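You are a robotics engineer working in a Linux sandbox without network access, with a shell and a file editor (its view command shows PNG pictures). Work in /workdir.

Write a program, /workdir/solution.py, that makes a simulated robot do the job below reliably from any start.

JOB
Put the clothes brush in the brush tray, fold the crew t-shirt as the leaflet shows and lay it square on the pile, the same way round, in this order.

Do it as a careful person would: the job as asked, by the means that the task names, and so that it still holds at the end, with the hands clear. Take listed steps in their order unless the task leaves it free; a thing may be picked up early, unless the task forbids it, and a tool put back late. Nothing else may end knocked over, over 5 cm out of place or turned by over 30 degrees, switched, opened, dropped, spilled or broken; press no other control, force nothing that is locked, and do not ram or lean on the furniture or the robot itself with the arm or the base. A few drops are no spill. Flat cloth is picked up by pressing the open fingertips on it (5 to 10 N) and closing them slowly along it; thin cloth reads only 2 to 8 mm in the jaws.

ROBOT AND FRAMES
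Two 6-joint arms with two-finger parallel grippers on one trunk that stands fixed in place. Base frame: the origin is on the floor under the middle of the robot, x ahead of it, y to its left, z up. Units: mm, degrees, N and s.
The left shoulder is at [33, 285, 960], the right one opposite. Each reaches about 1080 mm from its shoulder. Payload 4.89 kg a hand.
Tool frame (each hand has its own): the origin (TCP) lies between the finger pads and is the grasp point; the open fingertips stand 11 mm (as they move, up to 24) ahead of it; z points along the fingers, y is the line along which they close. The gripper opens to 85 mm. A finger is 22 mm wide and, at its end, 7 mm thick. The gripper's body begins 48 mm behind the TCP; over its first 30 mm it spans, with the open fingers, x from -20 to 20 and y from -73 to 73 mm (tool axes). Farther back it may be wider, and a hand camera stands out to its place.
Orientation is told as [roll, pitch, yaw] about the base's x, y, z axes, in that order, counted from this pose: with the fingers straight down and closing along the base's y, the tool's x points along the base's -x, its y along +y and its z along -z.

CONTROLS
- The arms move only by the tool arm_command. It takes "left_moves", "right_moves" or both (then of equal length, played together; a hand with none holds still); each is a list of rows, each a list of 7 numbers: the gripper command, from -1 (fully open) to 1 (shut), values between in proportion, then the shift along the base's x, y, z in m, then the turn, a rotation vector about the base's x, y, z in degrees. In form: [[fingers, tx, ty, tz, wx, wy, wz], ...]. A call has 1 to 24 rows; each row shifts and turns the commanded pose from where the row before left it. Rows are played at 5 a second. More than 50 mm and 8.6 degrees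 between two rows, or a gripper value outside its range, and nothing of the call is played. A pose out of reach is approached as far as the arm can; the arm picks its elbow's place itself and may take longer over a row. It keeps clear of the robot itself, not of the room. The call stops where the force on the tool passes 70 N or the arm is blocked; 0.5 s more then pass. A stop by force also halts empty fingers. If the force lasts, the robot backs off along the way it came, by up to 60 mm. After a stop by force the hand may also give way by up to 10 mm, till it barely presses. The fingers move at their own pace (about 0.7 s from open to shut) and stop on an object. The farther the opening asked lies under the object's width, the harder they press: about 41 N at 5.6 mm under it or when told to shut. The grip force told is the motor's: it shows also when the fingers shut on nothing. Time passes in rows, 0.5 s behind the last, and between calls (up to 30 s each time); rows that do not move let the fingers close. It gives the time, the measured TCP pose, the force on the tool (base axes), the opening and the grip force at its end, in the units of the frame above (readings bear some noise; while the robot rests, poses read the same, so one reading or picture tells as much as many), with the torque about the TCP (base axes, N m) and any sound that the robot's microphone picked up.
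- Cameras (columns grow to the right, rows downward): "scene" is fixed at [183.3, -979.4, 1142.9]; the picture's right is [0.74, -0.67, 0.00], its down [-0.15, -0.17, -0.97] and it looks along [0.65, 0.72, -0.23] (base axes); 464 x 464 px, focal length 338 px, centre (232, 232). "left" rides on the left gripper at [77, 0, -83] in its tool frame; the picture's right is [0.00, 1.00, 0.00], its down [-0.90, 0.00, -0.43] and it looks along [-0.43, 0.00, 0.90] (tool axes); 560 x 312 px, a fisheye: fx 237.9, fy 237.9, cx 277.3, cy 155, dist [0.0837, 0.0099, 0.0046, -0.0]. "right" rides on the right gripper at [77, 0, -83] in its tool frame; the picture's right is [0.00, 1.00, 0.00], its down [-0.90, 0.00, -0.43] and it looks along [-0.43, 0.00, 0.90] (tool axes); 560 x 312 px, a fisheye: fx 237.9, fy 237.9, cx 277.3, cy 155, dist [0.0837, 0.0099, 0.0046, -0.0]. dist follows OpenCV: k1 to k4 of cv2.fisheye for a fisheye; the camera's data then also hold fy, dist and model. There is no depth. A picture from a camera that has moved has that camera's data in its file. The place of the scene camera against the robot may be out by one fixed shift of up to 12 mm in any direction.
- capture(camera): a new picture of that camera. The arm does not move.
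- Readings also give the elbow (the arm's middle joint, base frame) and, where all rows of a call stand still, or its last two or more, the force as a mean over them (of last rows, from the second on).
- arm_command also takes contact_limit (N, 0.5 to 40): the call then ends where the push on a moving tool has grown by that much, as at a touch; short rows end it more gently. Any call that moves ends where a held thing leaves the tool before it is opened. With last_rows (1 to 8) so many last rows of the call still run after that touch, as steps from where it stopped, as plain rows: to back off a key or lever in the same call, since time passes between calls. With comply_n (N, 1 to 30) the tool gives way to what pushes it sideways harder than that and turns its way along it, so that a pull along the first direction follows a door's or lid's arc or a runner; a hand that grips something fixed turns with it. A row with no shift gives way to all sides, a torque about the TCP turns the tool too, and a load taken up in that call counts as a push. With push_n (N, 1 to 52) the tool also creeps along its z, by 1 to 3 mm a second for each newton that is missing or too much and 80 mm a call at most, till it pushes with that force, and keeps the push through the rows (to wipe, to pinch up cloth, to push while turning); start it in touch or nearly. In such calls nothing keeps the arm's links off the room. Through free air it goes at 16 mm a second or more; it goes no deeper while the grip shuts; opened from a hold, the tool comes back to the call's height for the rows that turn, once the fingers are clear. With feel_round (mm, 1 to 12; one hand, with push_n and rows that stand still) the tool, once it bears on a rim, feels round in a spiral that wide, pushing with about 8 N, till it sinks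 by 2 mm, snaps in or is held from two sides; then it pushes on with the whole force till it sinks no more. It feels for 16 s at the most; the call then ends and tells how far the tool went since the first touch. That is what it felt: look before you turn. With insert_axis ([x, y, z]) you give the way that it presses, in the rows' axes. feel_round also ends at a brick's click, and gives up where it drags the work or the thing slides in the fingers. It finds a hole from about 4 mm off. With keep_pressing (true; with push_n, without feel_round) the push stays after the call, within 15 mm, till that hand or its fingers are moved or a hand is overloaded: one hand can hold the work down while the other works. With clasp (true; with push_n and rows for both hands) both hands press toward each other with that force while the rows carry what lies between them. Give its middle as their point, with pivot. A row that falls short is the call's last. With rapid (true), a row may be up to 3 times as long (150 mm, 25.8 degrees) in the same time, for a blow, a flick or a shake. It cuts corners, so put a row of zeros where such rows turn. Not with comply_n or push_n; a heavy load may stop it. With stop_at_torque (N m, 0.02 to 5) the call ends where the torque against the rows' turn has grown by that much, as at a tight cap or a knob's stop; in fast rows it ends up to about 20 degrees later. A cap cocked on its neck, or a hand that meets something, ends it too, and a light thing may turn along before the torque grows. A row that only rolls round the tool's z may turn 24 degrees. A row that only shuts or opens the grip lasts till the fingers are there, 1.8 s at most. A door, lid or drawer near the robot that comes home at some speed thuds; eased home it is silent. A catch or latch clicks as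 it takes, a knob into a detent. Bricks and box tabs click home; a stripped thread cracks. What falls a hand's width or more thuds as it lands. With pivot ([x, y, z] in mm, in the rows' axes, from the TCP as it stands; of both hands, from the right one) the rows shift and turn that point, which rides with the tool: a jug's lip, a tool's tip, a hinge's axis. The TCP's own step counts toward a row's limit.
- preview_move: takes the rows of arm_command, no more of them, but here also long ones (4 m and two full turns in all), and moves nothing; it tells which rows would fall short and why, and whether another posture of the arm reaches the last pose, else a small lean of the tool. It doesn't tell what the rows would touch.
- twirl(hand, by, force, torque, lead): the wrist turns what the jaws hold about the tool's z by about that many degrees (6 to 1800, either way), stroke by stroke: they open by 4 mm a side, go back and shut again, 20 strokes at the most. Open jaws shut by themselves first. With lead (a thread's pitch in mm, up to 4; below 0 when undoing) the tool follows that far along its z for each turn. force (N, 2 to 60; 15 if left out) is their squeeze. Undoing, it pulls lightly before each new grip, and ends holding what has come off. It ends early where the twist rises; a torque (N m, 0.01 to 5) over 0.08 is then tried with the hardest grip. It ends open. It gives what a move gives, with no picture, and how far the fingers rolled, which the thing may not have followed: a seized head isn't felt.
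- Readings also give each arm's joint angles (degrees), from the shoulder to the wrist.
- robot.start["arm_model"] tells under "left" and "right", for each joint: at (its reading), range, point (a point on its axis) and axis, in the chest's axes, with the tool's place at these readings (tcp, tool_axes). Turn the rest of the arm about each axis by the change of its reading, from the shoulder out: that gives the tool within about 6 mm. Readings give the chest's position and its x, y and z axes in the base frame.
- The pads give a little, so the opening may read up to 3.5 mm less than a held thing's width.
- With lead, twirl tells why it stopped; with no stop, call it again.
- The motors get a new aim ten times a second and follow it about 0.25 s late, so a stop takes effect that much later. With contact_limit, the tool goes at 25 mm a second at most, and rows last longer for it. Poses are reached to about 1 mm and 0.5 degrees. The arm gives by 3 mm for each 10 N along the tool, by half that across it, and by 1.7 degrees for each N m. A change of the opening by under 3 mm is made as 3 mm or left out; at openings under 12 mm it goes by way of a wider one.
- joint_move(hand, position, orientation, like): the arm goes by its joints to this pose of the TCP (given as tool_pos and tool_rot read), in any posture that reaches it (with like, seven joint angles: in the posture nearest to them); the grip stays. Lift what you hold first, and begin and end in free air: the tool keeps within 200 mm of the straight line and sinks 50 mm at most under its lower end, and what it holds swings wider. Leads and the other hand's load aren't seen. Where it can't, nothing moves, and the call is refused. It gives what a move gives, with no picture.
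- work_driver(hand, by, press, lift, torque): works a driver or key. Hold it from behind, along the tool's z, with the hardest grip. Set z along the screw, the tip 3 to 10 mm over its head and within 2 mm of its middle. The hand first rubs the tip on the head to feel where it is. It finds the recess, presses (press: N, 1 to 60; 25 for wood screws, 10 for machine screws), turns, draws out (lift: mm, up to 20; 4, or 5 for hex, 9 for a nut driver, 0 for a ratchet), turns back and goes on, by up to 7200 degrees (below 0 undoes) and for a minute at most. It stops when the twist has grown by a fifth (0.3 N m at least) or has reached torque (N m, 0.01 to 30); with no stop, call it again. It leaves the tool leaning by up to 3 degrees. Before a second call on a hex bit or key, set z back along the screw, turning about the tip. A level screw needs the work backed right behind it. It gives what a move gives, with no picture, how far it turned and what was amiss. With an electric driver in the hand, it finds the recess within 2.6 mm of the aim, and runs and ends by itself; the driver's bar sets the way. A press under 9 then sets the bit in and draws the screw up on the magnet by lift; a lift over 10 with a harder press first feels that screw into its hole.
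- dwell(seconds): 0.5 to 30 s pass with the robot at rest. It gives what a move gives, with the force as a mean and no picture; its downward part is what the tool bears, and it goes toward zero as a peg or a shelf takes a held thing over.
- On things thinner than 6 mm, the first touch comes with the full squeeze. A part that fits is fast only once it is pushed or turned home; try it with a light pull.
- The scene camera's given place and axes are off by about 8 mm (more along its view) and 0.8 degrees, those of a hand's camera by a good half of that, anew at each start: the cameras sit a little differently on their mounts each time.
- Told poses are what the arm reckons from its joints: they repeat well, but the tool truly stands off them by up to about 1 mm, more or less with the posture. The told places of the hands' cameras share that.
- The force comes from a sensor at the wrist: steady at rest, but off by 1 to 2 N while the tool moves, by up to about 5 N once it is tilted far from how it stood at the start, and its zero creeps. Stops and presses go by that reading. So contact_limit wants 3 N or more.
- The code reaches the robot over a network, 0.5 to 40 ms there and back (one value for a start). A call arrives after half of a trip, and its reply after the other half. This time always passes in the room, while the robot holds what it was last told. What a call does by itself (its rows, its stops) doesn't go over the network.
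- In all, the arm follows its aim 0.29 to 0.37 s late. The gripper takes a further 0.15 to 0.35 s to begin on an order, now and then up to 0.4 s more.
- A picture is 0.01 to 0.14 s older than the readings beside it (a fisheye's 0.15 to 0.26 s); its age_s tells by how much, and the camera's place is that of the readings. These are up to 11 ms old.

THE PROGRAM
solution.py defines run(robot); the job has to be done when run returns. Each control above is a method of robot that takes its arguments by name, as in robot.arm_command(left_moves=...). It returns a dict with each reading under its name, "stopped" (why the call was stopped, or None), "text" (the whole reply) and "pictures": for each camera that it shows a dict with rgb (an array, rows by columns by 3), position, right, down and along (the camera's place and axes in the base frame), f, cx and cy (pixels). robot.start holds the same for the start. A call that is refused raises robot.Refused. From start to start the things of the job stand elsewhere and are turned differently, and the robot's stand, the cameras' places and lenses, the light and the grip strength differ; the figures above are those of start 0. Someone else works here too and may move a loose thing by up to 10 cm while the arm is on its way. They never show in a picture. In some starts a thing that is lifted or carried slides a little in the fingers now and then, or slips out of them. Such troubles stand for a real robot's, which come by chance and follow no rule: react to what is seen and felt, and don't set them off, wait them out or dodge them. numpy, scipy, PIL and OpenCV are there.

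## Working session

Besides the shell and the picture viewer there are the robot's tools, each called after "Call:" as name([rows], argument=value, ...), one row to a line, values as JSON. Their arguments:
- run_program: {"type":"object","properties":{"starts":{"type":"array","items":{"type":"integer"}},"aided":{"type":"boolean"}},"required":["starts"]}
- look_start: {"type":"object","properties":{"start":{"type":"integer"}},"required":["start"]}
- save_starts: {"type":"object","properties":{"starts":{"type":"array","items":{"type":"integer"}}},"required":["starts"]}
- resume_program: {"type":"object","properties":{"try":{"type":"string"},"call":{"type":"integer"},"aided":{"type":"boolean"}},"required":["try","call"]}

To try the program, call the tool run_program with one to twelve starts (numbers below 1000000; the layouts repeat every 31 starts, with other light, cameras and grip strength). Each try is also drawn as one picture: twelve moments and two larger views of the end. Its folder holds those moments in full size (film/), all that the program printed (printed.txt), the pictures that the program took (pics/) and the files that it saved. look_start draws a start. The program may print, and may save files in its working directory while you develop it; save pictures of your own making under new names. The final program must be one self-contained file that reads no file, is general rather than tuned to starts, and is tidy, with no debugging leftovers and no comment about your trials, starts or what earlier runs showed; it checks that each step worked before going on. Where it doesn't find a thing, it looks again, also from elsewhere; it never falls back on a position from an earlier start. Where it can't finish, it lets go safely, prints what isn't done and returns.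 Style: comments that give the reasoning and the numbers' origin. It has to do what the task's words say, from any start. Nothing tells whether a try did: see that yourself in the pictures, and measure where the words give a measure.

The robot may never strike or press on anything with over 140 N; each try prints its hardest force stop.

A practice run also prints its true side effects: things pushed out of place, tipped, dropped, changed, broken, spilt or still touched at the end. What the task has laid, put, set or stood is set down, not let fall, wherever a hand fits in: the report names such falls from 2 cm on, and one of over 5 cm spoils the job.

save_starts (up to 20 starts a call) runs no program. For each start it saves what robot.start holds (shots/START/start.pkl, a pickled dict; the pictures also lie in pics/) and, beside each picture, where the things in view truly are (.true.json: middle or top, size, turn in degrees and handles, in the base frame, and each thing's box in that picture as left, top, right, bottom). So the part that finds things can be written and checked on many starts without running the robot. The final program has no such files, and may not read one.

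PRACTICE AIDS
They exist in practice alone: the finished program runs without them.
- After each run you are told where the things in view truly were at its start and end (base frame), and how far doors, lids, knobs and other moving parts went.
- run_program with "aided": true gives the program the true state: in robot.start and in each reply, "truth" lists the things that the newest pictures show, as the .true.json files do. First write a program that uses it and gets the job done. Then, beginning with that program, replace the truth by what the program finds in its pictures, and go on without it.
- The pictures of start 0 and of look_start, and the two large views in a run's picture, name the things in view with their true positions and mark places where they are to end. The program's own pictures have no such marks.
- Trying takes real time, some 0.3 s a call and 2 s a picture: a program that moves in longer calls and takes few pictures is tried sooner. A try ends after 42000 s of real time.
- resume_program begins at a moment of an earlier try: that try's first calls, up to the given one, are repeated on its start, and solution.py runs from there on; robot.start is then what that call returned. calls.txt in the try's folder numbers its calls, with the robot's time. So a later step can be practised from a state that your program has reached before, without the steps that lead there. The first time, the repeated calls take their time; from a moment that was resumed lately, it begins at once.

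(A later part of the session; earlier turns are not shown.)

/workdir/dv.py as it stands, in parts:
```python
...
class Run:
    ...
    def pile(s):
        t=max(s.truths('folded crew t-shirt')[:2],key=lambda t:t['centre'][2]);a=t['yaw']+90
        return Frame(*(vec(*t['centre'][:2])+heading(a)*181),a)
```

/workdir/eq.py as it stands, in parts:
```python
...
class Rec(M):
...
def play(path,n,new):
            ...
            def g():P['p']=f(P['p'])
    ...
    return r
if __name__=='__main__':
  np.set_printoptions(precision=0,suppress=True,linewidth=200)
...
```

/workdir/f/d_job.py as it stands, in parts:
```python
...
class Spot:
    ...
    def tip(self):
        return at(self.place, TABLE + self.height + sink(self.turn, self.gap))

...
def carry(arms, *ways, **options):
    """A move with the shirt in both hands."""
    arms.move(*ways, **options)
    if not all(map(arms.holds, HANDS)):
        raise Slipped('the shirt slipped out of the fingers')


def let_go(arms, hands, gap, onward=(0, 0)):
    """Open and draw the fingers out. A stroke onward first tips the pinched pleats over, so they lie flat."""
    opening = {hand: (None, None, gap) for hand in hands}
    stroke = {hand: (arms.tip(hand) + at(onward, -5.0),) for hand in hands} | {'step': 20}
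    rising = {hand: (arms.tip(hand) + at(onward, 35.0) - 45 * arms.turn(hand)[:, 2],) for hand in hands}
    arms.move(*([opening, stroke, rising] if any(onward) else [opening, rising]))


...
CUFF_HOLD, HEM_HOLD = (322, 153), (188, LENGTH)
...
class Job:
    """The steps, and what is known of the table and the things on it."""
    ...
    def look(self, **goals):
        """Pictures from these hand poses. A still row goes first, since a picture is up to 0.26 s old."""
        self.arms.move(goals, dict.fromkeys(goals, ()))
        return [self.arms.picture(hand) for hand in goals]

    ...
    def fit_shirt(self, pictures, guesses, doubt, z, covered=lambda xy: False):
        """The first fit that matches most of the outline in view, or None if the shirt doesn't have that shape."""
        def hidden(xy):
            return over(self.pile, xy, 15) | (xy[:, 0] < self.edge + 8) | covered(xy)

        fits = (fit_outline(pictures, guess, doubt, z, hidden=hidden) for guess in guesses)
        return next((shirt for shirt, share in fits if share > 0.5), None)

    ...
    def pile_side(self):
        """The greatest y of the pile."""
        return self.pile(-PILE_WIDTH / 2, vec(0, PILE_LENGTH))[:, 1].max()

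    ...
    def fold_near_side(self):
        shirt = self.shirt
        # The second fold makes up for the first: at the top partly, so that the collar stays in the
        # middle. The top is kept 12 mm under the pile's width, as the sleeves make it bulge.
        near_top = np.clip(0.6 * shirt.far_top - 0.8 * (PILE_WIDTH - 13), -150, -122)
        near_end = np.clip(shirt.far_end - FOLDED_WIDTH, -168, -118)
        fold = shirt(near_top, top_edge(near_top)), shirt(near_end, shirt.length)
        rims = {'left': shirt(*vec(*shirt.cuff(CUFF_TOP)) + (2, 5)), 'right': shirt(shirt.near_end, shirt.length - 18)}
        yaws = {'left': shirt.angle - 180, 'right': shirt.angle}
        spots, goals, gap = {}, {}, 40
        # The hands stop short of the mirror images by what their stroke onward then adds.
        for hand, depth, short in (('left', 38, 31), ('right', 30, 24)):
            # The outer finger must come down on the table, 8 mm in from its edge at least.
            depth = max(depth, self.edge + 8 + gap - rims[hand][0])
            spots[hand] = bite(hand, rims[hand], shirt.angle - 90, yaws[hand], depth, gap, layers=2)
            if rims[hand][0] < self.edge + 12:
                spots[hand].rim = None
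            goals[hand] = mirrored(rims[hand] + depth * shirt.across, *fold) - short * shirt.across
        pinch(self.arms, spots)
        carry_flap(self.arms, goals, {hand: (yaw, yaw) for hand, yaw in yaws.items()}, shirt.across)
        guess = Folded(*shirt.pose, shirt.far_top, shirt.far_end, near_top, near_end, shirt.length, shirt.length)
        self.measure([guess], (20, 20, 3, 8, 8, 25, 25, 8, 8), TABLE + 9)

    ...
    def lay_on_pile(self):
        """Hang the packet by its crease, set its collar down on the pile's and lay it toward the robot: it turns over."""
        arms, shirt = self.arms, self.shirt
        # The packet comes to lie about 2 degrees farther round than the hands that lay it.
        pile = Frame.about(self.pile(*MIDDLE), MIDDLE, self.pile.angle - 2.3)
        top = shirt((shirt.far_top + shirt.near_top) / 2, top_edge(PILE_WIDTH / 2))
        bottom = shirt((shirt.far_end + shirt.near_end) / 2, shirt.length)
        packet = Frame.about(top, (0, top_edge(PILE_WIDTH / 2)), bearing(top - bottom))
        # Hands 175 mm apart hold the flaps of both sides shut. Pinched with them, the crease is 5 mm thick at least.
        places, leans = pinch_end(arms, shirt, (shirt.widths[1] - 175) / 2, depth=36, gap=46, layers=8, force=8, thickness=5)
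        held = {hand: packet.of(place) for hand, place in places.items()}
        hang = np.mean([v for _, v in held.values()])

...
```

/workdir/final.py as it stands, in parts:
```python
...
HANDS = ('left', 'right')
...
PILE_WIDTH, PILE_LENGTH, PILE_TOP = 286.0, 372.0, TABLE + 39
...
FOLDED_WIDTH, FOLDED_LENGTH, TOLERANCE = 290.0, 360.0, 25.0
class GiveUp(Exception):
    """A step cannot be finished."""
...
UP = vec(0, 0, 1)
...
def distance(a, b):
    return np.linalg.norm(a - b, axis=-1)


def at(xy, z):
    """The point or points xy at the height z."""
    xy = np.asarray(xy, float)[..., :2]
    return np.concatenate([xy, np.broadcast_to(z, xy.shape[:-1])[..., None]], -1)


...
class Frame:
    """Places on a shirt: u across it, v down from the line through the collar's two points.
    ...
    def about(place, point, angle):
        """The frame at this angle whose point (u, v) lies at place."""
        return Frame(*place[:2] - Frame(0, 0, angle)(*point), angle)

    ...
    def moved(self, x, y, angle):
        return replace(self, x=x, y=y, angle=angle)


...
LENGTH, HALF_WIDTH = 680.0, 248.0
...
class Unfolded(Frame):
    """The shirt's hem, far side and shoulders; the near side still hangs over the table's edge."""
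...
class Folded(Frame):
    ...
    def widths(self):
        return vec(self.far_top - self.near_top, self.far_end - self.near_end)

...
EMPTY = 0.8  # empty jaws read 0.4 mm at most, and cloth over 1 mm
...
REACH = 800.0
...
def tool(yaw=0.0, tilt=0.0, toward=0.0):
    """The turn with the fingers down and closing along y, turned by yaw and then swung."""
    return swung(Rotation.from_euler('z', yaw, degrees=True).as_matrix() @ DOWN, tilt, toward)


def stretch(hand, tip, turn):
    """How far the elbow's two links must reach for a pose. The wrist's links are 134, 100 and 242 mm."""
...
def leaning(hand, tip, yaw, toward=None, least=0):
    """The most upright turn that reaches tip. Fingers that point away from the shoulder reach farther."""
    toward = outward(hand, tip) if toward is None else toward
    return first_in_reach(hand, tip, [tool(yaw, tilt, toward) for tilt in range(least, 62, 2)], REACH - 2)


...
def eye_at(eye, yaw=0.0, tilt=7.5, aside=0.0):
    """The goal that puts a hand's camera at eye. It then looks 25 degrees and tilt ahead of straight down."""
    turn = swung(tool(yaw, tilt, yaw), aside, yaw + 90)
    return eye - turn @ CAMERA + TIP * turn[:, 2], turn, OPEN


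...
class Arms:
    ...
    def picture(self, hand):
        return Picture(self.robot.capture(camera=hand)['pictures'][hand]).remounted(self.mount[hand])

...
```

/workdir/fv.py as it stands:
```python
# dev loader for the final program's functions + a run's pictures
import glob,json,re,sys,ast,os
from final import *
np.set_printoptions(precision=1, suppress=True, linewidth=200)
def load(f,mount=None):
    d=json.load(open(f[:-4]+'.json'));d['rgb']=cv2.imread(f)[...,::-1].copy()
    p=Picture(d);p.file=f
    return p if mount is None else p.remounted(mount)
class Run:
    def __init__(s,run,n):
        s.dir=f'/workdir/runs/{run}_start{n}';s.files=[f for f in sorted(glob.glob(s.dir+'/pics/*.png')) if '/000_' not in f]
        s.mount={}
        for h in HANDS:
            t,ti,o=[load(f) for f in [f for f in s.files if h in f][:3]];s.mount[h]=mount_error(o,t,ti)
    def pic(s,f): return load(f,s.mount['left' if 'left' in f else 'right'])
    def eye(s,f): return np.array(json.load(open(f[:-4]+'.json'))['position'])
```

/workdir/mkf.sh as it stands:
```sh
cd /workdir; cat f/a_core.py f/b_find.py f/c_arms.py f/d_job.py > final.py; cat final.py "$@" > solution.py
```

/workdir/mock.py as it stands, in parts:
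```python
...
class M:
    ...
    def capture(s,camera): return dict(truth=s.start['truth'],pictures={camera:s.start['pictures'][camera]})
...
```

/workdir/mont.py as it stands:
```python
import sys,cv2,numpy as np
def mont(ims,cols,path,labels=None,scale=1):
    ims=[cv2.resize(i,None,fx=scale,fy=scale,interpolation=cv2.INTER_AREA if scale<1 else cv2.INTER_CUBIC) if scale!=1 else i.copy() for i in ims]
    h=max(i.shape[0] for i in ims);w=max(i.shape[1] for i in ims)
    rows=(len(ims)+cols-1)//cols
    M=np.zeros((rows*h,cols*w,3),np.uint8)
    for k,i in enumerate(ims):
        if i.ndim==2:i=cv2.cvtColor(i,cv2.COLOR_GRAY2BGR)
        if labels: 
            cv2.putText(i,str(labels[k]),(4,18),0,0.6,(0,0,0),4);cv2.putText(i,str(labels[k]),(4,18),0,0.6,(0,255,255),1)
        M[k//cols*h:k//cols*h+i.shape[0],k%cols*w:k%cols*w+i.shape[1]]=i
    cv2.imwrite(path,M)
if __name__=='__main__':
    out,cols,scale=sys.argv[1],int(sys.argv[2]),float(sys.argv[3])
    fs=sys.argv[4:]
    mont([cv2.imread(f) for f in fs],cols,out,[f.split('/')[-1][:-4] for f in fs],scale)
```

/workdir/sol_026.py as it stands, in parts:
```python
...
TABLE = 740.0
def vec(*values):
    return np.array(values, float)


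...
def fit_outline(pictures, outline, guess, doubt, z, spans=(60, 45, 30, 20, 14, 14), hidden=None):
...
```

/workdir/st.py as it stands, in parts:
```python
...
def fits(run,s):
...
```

View /workdir/v/a.png

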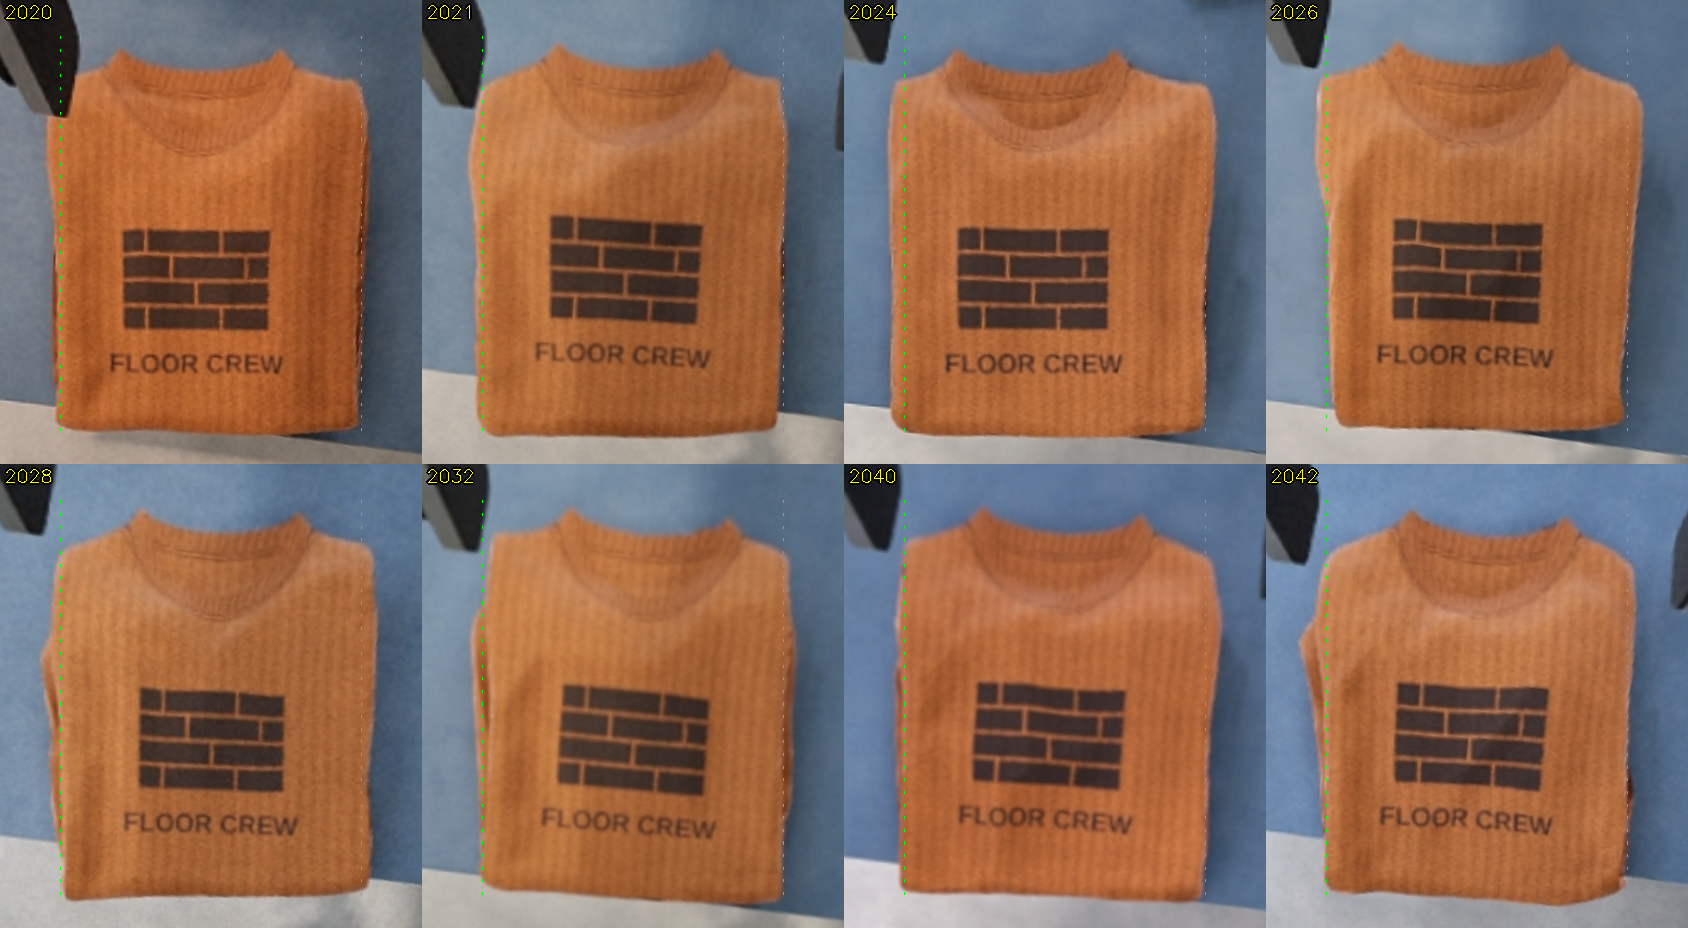

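View /workdir/v/st_027_2042.png

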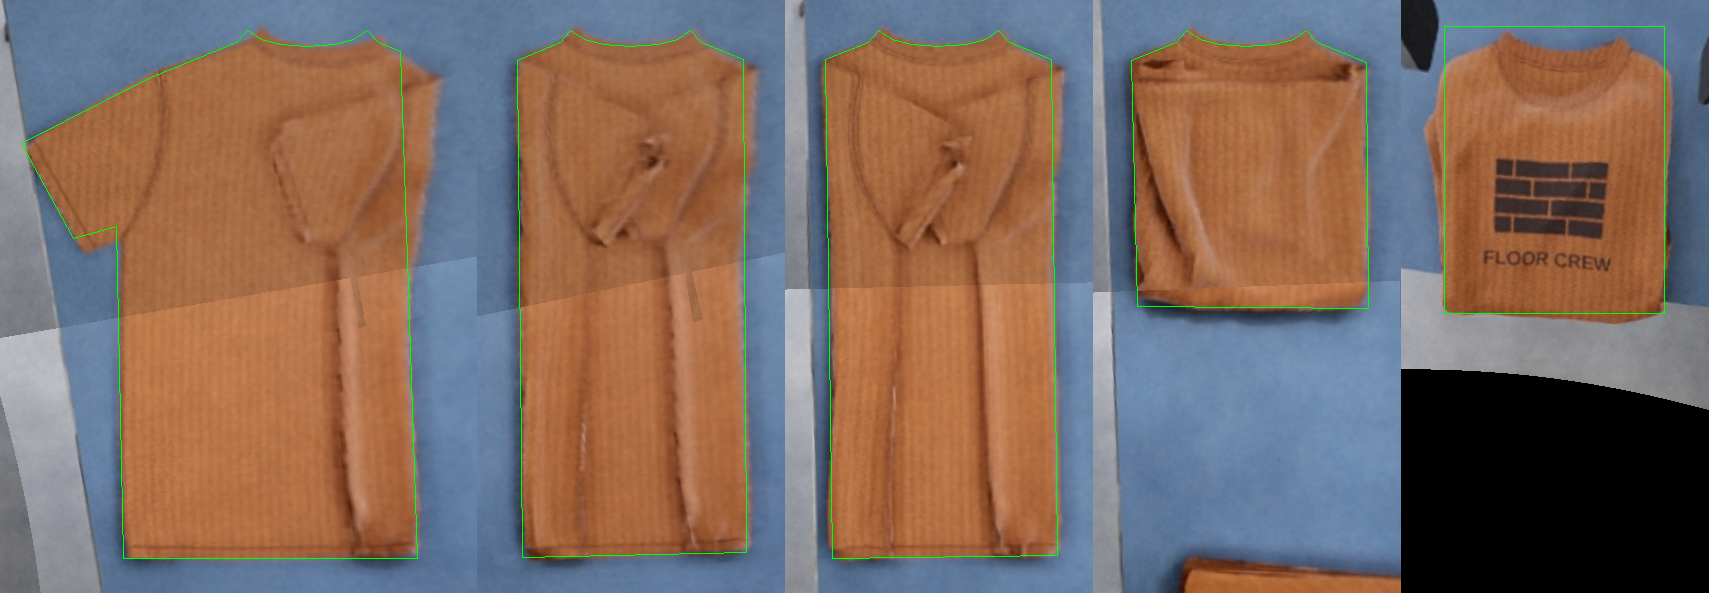

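View /workdir/v/st_027_2032.png

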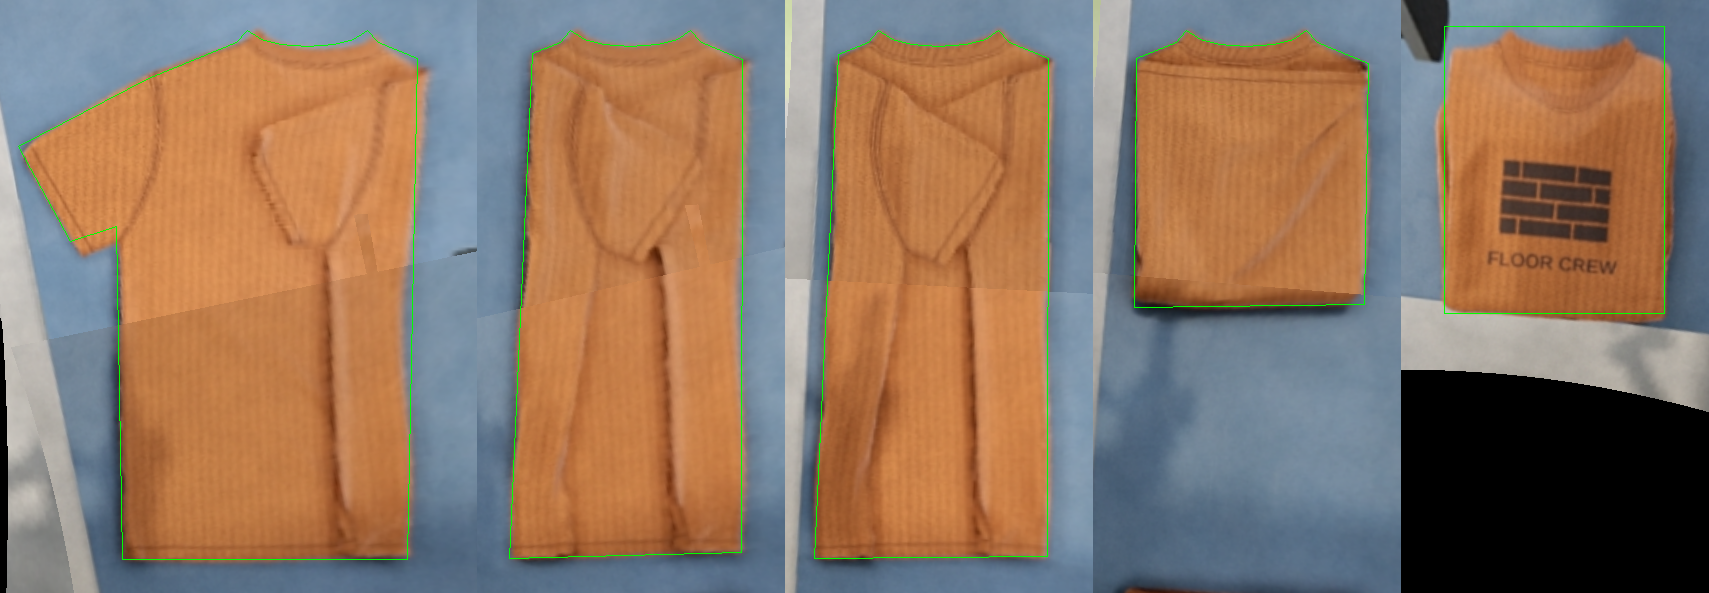

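```bash
cd /workdir; cat > st2.py <<'EOF'
from st import *
run=sys.argv[1]
for s in sys.argv[2:]:
    try:
        R,out=fits(run,s)
    except Exception as e: print(s,e);continue
    a,b,c,d,e=[o[0] for o in out]
    # as the program chains them
    pics=out[1][2];ch,_=fit_outline(pics,a.moved(*b.pose),(30,30,4,8,8,12,10,12,12),TABLE+6)
    print(s,'far0 %.0f/%.0f chained %.0f/%.0f near_end %.0f cuff %.0f | long'%(a.far_top,a.far_end,ch.far_top,ch.far_end,ch.near_end,ch.cuff_out),vec(c.far_top,c.near_top).round(),c.widths.round(),d.widths.round(),'packet',e.widths.round(),round(e.length))
EOF
(python st2.py 026 1209 1272 1312 1366 1418 1444 1479 1500 1543 1558 > /tmp/a.txt &  python st2.py 027 2020 2021 2024 2026 2028 2032 2040 2042 2043 > /tmp/b.txt; wait); cat /tmp/a.txt /tmp/b.txt; sed -n 984,1007p sol_026.py
```

```text
1209 far0 151/134 chained 152/123 near_end -229 cuff 14 | long [ 155. -127.] [282. 286.] [284. 290.] packet [284. 305.] 360
1272 far0 134/145 chained 133/136 near_end -233 cuff 11 | long [ 138. -138.] [276. 274.] [275. 279.] packet [280. 287.] 356
1312 far0 148/149 chained 153/144 near_end -228 cuff 10 | long [ 157. -118.] [274. 289.] [274. 291.] packet [286. 293.] 364
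1366 far0 125/148 chained 123/139 near_end -237 cuff 11 | long [ 133. -132.] [266. 268.] [265. 268.] packet [276. 275.] 360
1418 far0 149/164 chained 149/155 near_end -221 cuff 9 | long [ 152. -125.] [277. 279.] [274. 286.] packet [275. 287.] 357
1444 far0 129/143 chained 128/136 near_end -237 cuff 9 | long [ 136. -148.] [283. 280.] [281. 284.] packet [290. 292.] 357
1479 far0 144/151 chained 145/142 near_end -236 cuff 13 | long [ 152. -119.] [272. 282.] [270. 282.] packet [284. 293.] 357
1500 far0 144/155 chained 142/143 near_end -232 cuff 12 | long [ 146. -127.] [274. 276.] [272. 277.] packet [277. 283.] 359
1543 far0 146/135 chained 144/126 near_end -232 cuff 12 | long [ 147. -124.] [271. 291.] [272. 295.] packet [275. 299.] 363
1558 far0 149/144 chained 149/135 near_end -231 cuff 11 | long [ 152. -124.] [276. 292.] [273. 298.] packet [277. 304.] 357
2020 far0 137/146 chained 134/137 near_end -233 cuff 12 | long [ 146. -148.] [294. 291.] [293. 293.] packet [294. 309.] 355
2021 far0 133/156 chained 139/149 near_end -223 cuff 9 | long [ 153. -131.] [284. 287.] [279. 298.] packet [284. 301.] 364
2024 far0 133/148 chained 126/140 near_end -233 cuff 10 | long [ 141. -152.] [293. 296.] [293. 298.] packet [296. 302.] 356
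2026 far0 124/150 chained 118/140 near_end -232 cuff 11 | long [ 130. -144.] [274. 292.] [274. 294.] packet [291. 289.] 356
2028 far0 147/162 chained 149/156 near_end -232 cuff 9 | long [ 157. -141.] [298. 289.] [298. 292.] packet [303. 308.] 358
2032 far0 138/148 chained 138/139 near_end -232 cuff 12 | long [ 145. -128.] [273. 302.] [273. 303.] packet [302. 299.] 358
2040 far0 137/147 chained 136/138 near_end -233 cuff 13 | long [ 146. -145.] [291. 297.] [291. 302.] packet [296. 303.] 363
2042 far0 140/157 chained 141/150 near_end -232 cuff 9 | long [ 146. -148.] [294. 292.] [294. 293.] packet [306. 300.] 360
2043 far0 138/151 chained 136/140 near_end -232 cuff 12 | long [ 143. -138.] [282. 295.] [279. 298.] packet [291. 290.] 361
    def fold_near_side(self, p):
        arms, frame = self.arms, Frame(*p[:3])
        far_top, far_hem, near_hem, length, du, dv = p[3:]
        near_top = np.clip(0.6 * far_top - 1.6 * WIDTH / 2, -152, -128)
        near_end = np.clip(far_hem - far_top + near_top, -168, -118)
        line = frame(near_top, 37), frame(near_end, length)
        gap, depth, room = 40, 30, 8
        inward = frame.angle - 90
        rims = {'left': frame(-TOP_EDGE[-1][0] - du + 2, TOP_EDGE[-1][1] + dv + 5), 'right': frame(near_hem, length - 18)}
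        yaws = {'left': frame.angle - 180, 'right': frame.angle}
        spots, goals = {}, {}
        for hand, more, beyond in (('left', 8, -10), ('right', 0, -12)):
            deep = max(depth + more, self.edge + room + gap - rims[hand][0])
            spots[hand] = bite(hand, rims[hand], inward, deep, gap, 2, yaws[hand])
            if rims[hand][0] < self.edge + 12:
                spots[hand].rim = None
            goals[hand] = mirrored(rims[hand] + deep * frame.across, *line) + beyond * frame.across
            log('  rim', rims[hand], 'deep', deep)
        log('  near', near_top, near_end)
        self.pinch(spots)
        self.carry_flap(goals, {hand: (yaw, yaw) for hand, yaw in yaws.items()}, frame.across)
        return self.measure(folded_outline, [*p[:3], far_top, far_hem, near_top, near_end, length, length],
                            [20, 20, 3, 8, 8, 25, 25, 8, 8], TABLE + 9)
```

```bash
cd /workdir; sed -n 931,952p sol_026.py; sed -n 810,832p sol_026.py; grep -h -E "near |rim " runs/026_start*/log.txt | cut -c1-100 | paste - - - | cut -c1-200 | head -14
```

```text
    def carry_flap(self, goals, yaws, onward):
        """Take the pinched edge over in an arch, and leave it with a stroke that tips the pinched pleats onward."""
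        middle, end, tilt = {}, {}, -20 if onward[0] > 0 else 20
        for hand in HANDS:
            start, goal = self.arms.tip(hand), at(goals[hand], TABLE + 25)
            apex = (start + goal) / 2 + 0.36 * np.linalg.norm(goal - start) * UP
            middle[hand] = apex, leaning(hand, apex, np.mean(yaws[hand]), 0, max(tilt, 0))
            end[hand] = goal, leaning(hand, goal, yaws[hand][1], 0, tilt)
        self.arms.move(middle, end, step=38)
        self.let_go(*HANDS, gap=26, onward=45 * onward)

    def fold_far_side(self, p):
        frame, (_, far_hem, length) = Frame(*p[:3]), p[3:]
        log('  T at', frame.of(self.arms.tip('left')))
        slant, depth = V['slant'], 36
        rim, inward = frame(far_hem - 12 * (slant < 45), length - 12 * (slant >= 45)), frame.angle + slant
        self.pinch({'right': bite('right', rim, inward, depth, 40, 2, inward - 90)})
        u, v = frame.of(rim + depth * heading(inward))
        self.carry_flap({'left': frame(V['cuff'], 140), 'right': frame(WIDTH - u + 10, v)},
                        {'left': (90, 90), 'right': (inward - 90, inward - 90 + (60 if slant > 45 else -60))}, -frame.across)
        return self.measure(spread_outline, [*p[:3], 142, 142, -239, length, 8, 0], [15, 15, 3, 25, 25, 3, 8, 3, 3], TABLE + 6)

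    def press(self, spots):
        """Open fingertips onto the cloth. spots: hand -> Spot."""
        arms = self.arms
        tips = {hand: spot.tip.copy() for hand, spot in spots.items()}
        arms.move({hand: (tips[hand] + 80 * UP, spot.turn, spot.gap) for hand, spot in spots.items()},
                  {hand: (tips[hand] + 35 * UP,) for hand in spots}, {hand: () for hand in spots}, batch=10)
        zero = {hand: arms.force(hand)[2] for hand in spots}
        for hand, spot in spots.items():
            if spot.rim:
                point, out = spot.rim
                offsets = edge_offsets(arms.picture(hand), point + np.outer([-4, 0, 4], [out[1], -out[0]]),
                                       np.tile(out, (3, 1)), spot.level, 18)
                log('  rim', hand, offsets)
                if np.isfinite(offsets).any():
                    tips[hand][:2] += np.nanmedian(offsets) * out
        arms.move({hand: (tips[hand] + 9 * UP,) for hand in spots}, {hand: (tips[hand],) for hand in spots})
        for _ in range(5):
            short = {hand: spot.force - (arms.force(hand)[2] - zero[hand]) for hand, spot in spots.items() if spot.force}
            rep(arms, '  press')
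            if all(-0.55 < value / spots[hand].force < 0.35 for hand, value in short.items()):
                break
            arms.go(**{hand: (arms.tip(hand) - np.clip(0.42 * value, -3, 2.7) * UP,) for hand, value in short.items()})

  rim left [5.3 7.5 5.5]	  rim right [-0.9  0.9  2.6]	  rim [610.  411.2] deep 38.007562959791585
  rim [ 647.  -119.6] deep 30	  near -136.20542607787334 -164.75159620875644	  rim right [0.7 0.8 1.1]
  rim left [0.8 0.7 0.4]	  rim right [-2.7 -3.  -3. ]	  rim left [-6.9 -6.8 -6.7]
  rim right [-4.7 -5.3 -5.4]	  rim left [2.6 4.3 1.6]	  rim right [7.6 4.5 1.1]
  rim [611.6 448.3] deep 38	  rim [642.8 -82.9] deep 30	  near -147.5180636250858 -143.61607163082454
  rim left [ -6.8  -9.3 -12.2]	  rim right [-0.7 -0.6 -0.2]	  rim left [3.  3.2 2.8]
  rim right [-0.8 -0.8 -0.7]	  rim left [-2.9 -2.9 -2.6]	  rim right [-1.  -1.2 -1.5]
  rim left [-0.   2.7  2. ]	  rim right [13.8 10.9  7.4]	  rim [631.1 447.8] deep 66.88679348514938
  rim [674.  -63.3] deep 30	  near -135.79472606741865 -143.93661734504045	  rim right [-3.1 -2.7 -2.3]
  rim left [4.3 2.1 1.6]	  rim right [7.2 6.5 5.7]	  rim left [-2.6 -2.5 -2.2]
  rim right [-0.6 -0.7 -0.7]	  rim left [5.  4.  1.4]	  rim right [-0.2  1.7  3.7]
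  rim [612.1 470.5] deep 38	  rim [650.4 -60.1] deep 30	  near -146.77473586972712 -137.7386388728974
  rim left [-4.8 -7.1 -9.7]	  rim right [0.8 1.2 1.5]	  rim left [1.2 1.1 0.5]
  rim right [-0.6 -0.8 -1.2]	  rim left [-4.7 -4.6 -4.3]	  rim right [0.8 0.7 0.6]
```

```bash
cd /workdir; cp -r f f_027; python - <<'EOF'
p='f/d_job.py';s=open(p).read()
s=s.replace("""        # middle. The top is kept 12 mm under the pile's width, as the sleeves make it bulge.
""","""        # middle. Both ends are kept under the pile's width, as the packet spreads when it is turned
        # over, most of all at the sleeves.
""")
s=s.replace("np.clip(shirt.far_end - FOLDED_WIDTH, -168, -118)","np.clip(shirt.far_end - (PILE_WIDTH - 4), -168, -118)")
s=s.replace("(('left', 38, 31), ('right', 30, 24))","(('left', 38, 20), ('right', 30, 14))")
s=s.replace("self.pile.angle - 2.3)","self.pile.angle - 1.5)").replace("about 2 degrees farther","about 1.5 degrees farther")
open(p,'w').write(s)
EOF
cat > x28.py <<'EOF'


# ---- dev: experiment 028
import os, re, time
N = int(re.findall(r'start(\d+)', os.getcwd())[-1]); K = (N // 31) % 12
def log(*a):
    with open('log.txt', 'a') as f: print(*a, file=f)
def shot(job, what, scene=False):
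    job.arms.picture('left')
    if scene: job.arms.robot.capture(camera='scene')
    log('shot', what, job.arms.now['t'], job.arms.tip('left').round(), [job.arms.gap(h) for h in HANDS])

def spread(self):
    arms, edge = self.arms, self.edge
    span, ahead = HEM_HOLD[1] - CUFF_HOLD[1] - 15, CUFF_HOLD[0] - HEM_HOLD[0]
    hem_y = max(self.pile_side() + 65, min(self.left_end - 825, -150))
    def holding(x, height, slope, aside=0):
        return {'left': vec(x, hem_y + aside + span, TABLE + height) + ahead * vec(*slope), 'right': vec(x, hem_y + aside, TABLE + height)}
    def way(tips, yaw=90):
        return {'left': (tips['left'], tool(yaw)), 'right': (tips['right'], tool(-30))}
    lifted, hung = holding(edge, 440, UP), holding(edge - 150, 440, UP)
    carry(arms, {'left': (arms.tip('left') + (-60, 40, 155),), 'right': (arms.tip('right') + (-80, -60, 175),)},
          {'left': (lifted['left'] - (0, 45, 0), tool(60)), 'right': (lifted['right'] + (0, 20, 0), tool(-15))})
    yaws = {'left': 90, 'right': -30}
    x = edge + 520 - ahead
    while stretch('left', holding(x, 20, (1, 0, 0))['left'], tool(90, 34, 6)) > REACH:
        x -= 5
    drawn, landed = holding(x, 20, (1, 0, 0)), holding(edge + 40, 42, (1, 0, 0))
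    halfway = {hand: (landed[hand] + drawn[hand]) / 2 for hand in HANDS}
    twist = (90, 120)[K % 2]
    forced = (40, 10)[K // 2 % 2]
    cycles = [('new', twist), ('old', forced), ('new', forced), ('new', twist)]
    for i, (path, yaw) in enumerate(cycles):
        log('cycle', i, path, yaw)
        if i:
            carry(arms, way(holding(edge + 30, 440, UP), min(yaw, 90)))
        carry(arms, way(hung, yaw), step=30)
        if K == 11 and i == 3:
            raise GiveUp('forced')
        shot(self, 'hung', True)
        if path == 'old':
            carry(arms, way(holding(edge - 90, 37, (0.3, 0, 1)), yaw))
            shot(self, 'lowered')
            carry(arms, way(holding(edge - 55, 38, (0.5, 0, 0.73)), yaw))
            shot(self, 'touch')
            carry(arms, way(landed))
        else:
            carry(arms, way(holding(edge - 140, 37, UP, 130), yaw))
            shot(self, 'lowered', True)
            carry(arms, way(holding(edge - 30, 37, (0.35, 0, 0.9), 20), yaw), step=36)
            shot(self, 'touch')
            carry(arms, way(landed), step=36)
        shot(self, 'landed')
        carry(arms, {hand: (halfway[hand], leaning(hand, halfway[hand], yaws[hand])) for hand in HANDS}, step=36)
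        shot(self, 'halfway', True)
    carry(arms, {hand: (drawn[hand], leaning(hand, drawn[hand], yaws[hand])) for hand in HANDS}, step=36)
    shot(self, 'drawn')
    let_go(arms, ['right'], 45, (45, 0))
    guess = Unfolded(*Frame.about(drawn['left'], CUFF_HOLD, 90).pose, HALF_WIDTH - 8, HALF_WIDTH - 3, LENGTH)
    for x, y in ((620, 230), (580, 150), (660, 100)):
        self.shirt = self.fit_shirt(self.look(right=eye_at(vec(x, hem_y + y, TABLE + 510), tilt=10)), [guess],
                                    (30, 30, 5, 15, 15, 8), TABLE + 4, lambda xy: distance(xy, drawn['left'][:2]) < 230)
        if self.shirt:
            log('spread', self.shirt)
            return
    raise GiveUp('the shirt does not lie flat')
Job.spread = spread

_measure = Job.measure
def measure(self, *a):
    _measure(self, *a); log('measured', self.arms.now['t'], vec(*astuple(self.shirt)).round(0))
Job.measure = measure

_pinch = pinch
def pinch(arms, spots, thickness=EMPTY):
    if thickness > 1 and K in (0, 1, 2):
        gap, calls = arms.gap, []
        def once(hand):
            if hand in (HANDS, ['left'], ['right'])[K] and hand not in calls and arms.jaw[hand] == 0 and arms.tip(hand)[2] > TABLE + 12:
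                calls.append(hand); log('forced re-pinch', hand, gap(hand)); return 2.0
            return gap(hand)
        arms.gap = once
    _pinch(arms, spots, thickness)
    arms.__dict__.pop('gap', None)
    log('pinched', arms.now['t'], [arms.gap(h) for h in HANDS])

_lay = Job.lay_on_pile
def lay(self):
    _lay(self)
    for u, v in ((-150, 270), (150, 270), (150, 150), (-150, 150)):
        self.look(right=eye_at(at(self.pile(u, v), 1110), self.pile.angle, -8))
    r = self.arms.robot.capture(camera='scene'); t = r.get('truth', [])
    log('pile', self.pile)
    for each in (t if isinstance(t, list) else t['things']):
        log('truth', {k: v for k, v in each.items() if k != 'box'})
Job.lay_on_pile = lay
EOF
sh mkf.sh x28.py; python - <<'EOF'
L=[0,4,1,6,2,13,15,7,27,23,10,9]
print([31*(72+k)+l for k,l in enumerate(L)], [(31*(72+k)+l)//31%12 for k,l in enumerate(L)])
EOF
cat mock.py | head -70; cat mkf.sh
```

```text
[2232, 2267, 2295, 2331, 2358, 2400, 2433, 2456, 2507, 2534, 2552, 2582] [0, 1, 2, 3, 4, 5, 6, 7, 8, 9, 10, 11]
import sys,os,pickle,json,runpy,numpy as np
from oldlib import *
class Refused(Exception):pass
class M:
    Refused=Refused
    def __init__(s,n):
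        s.start=pickle.load(open(f'/workdir/shots/{n%31}/start.pkl','rb'));T={}
        for c in('scene','left','right'):
            for t in json.load(open(f'/workdir/shots/{n%31}/pics/000_{c}.true.json'))['things']:T[t['name']]=t
        T.setdefault('folded crew t-shirt',dict(name='folded crew t-shirt',centre=[T['clothes brush']['centre'][0]+15,T['clothes brush']['centre'][1]-5,770],yaw=-90));s.start['truth']=list(T.values());s.l=dict(s.start);s.l['text']=''
    def capture(s,camera): return dict(truth=s.start['truth'],pictures={camera:s.start['pictures'][camera]})
    def dwell(s,seconds): s.l['t']+=seconds;return dict(s.l)
    def arm_command(s,**k):
        n=0
        for h in HANDS:
            rows=k.get(h+'_moves')
            if rows is None: continue
            assert 1<=len(rows)<=24 and n in(0,len(rows));n=len(rows)
            p=np.array(s.l[h+'_tool_pos'],float);R=rpy(*s.l[h+'_tool_rot']);m=3 if k.get('rapid') else 1
            for r in rows:
                r=np.array(r,float);assert r.shape==(7,) and abs(r[0])<=1 and np.linalg.norm(r[1:4])<=.05*m and np.linalg.norm(r[4:])<=8.6*m,r
                p=p+r[1:4]*1000;R=Rot.from_rotvec(r[4:],degrees=True).as_matrix()@R
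                Y=(2*np.degrees(np.arctan2(*Rot.from_matrix(R@np.diag([-1.,1,-1])).as_quat()[2:]))-np.degrees(np.arctan2(*(p-BASE[h])[1::-1]))+180)%360-180
                if abs(Y)>158: print('!!ROLL',h,p.round(),round(Y))
                if stretch(h,p,R)>812: print('!!REACH',h,p.round(),round(stretch(h,p,R)))
            s.l[h+'_tool_pos']=p.round(1).tolist();s.l[h+'_tool_rot']=to_rpy(R).round(1).tolist();s.l[h+'_finger_gap']=max(2.3,round((1-r[0])*42.5,1))
        s.l['t']=round(s.l['t']+n*.2+.5,1);return dict(s.l)
for n in map(int,sys.argv[1:]):
    d=f'/tmp/mock/x_start{n}';os.makedirs(d,exist_ok=True);os.chdir(d);print('== start',n)
    runpy.run_path('/workdir/solution.py')['run'](M(n))
cd /workdir; cat f/a_core.py f/b_find.py f/c_arms.py f/d_job.py > final.py; cat final.py "$@" > solution.py
```

```bash
cd /workdir; cat >> x28.py <<'EOF'

_draw = Job.draw_near
def draw(self):
    arms = self.arms
    if K == 3:
        move, done = arms.move, []
        def half(*ways, **o):
            if o.get('batch') == 7 and not done:
                done.append(1); log('forced half slide')
                ways = [{h: ((g[0] + arms.tip(h)) / 2,) for h, g in ways[0].items()}]
            return move(*ways, **o)
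        arms.move = half
    _draw(self)
    arms.__dict__.pop('move', None)
Job.draw_near = draw
EOF
sh mkf.sh x28.py; python - <<'EOF' 2>&1 | tail -30
import sys;sys.argv=sys.argv[:1]
src=open('/workdir/eq.py').read().split("if __name__")[0]
exec(src)
for n in (2232,2267,2331,2400,2534,2582):
    try:
        r=play('/workdir/solution.py',n,1);print(n,r.l['t'])
    except Exception as e: print(n,repr(e))
EOF
```

```text
Folded: 275 mm wide at the collar, 279 at the crease, 360 long.
Laid: -4 mm across, 0 mm along and 0.0 degrees off the pile.
2232 302.8
Folded: 275 mm wide at the collar, 279 at the crease, 360 long.
Laid: -4 mm across, 0 mm along and 0.0 degrees off the pile.
2267 302.1
Folded: 275 mm wide at the collar, 279 at the crease, 360 long.
Laid: -4 mm across, 0 mm along and 0.0 degrees off the pile.
2331 301.5
Folded: 275 mm wide at the collar, 279 at the crease, 360 long.
!!REACH left [1009.  -19. 1155.] 815
Laid: -4 mm across, 0 mm along and 0.0 degrees off the pile.
!!REACH right [ 923.  -49. 1017.] 815
!!REACH right [ 919.   -7. 1017.] 822
!!REACH right [ 915.   35. 1016.] 830
2400 300.6
!!REACH right [ 956.   56. 1005.] 817
Folded: 275 mm wide at the collar, 279 at the crease, 360 long.
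Laid: -4 mm across, 0 mm along and 0.0 degrees off the pile.
2534 300.7
2582 GiveUp('forced')
```

```bash
cd /workdir; python - <<'EOF'
s=open('x28.py').read()
s=s.replace("""    for u, v in ((-150, 270), (150, 270), (150, 150), (-150, 150)):
        self.look(right=eye_at(at(self.pile(u, v), 1110), self.pile.angle, -8))
""","""    for u, v in ((-150, 330), (150, 330), (150, 210), (-150, 230)):
        with suppress(GiveUp):
            self.look(right=eye_at(at(self.pile(u, v), 1110), self.pile.angle, -4))
""")
open('x28.py','w').write(s)
EOF
sh mkf.sh x28.py; python -c "import ast;ast.parse(open('solution.py').read())"
```

```text
(no output)
```

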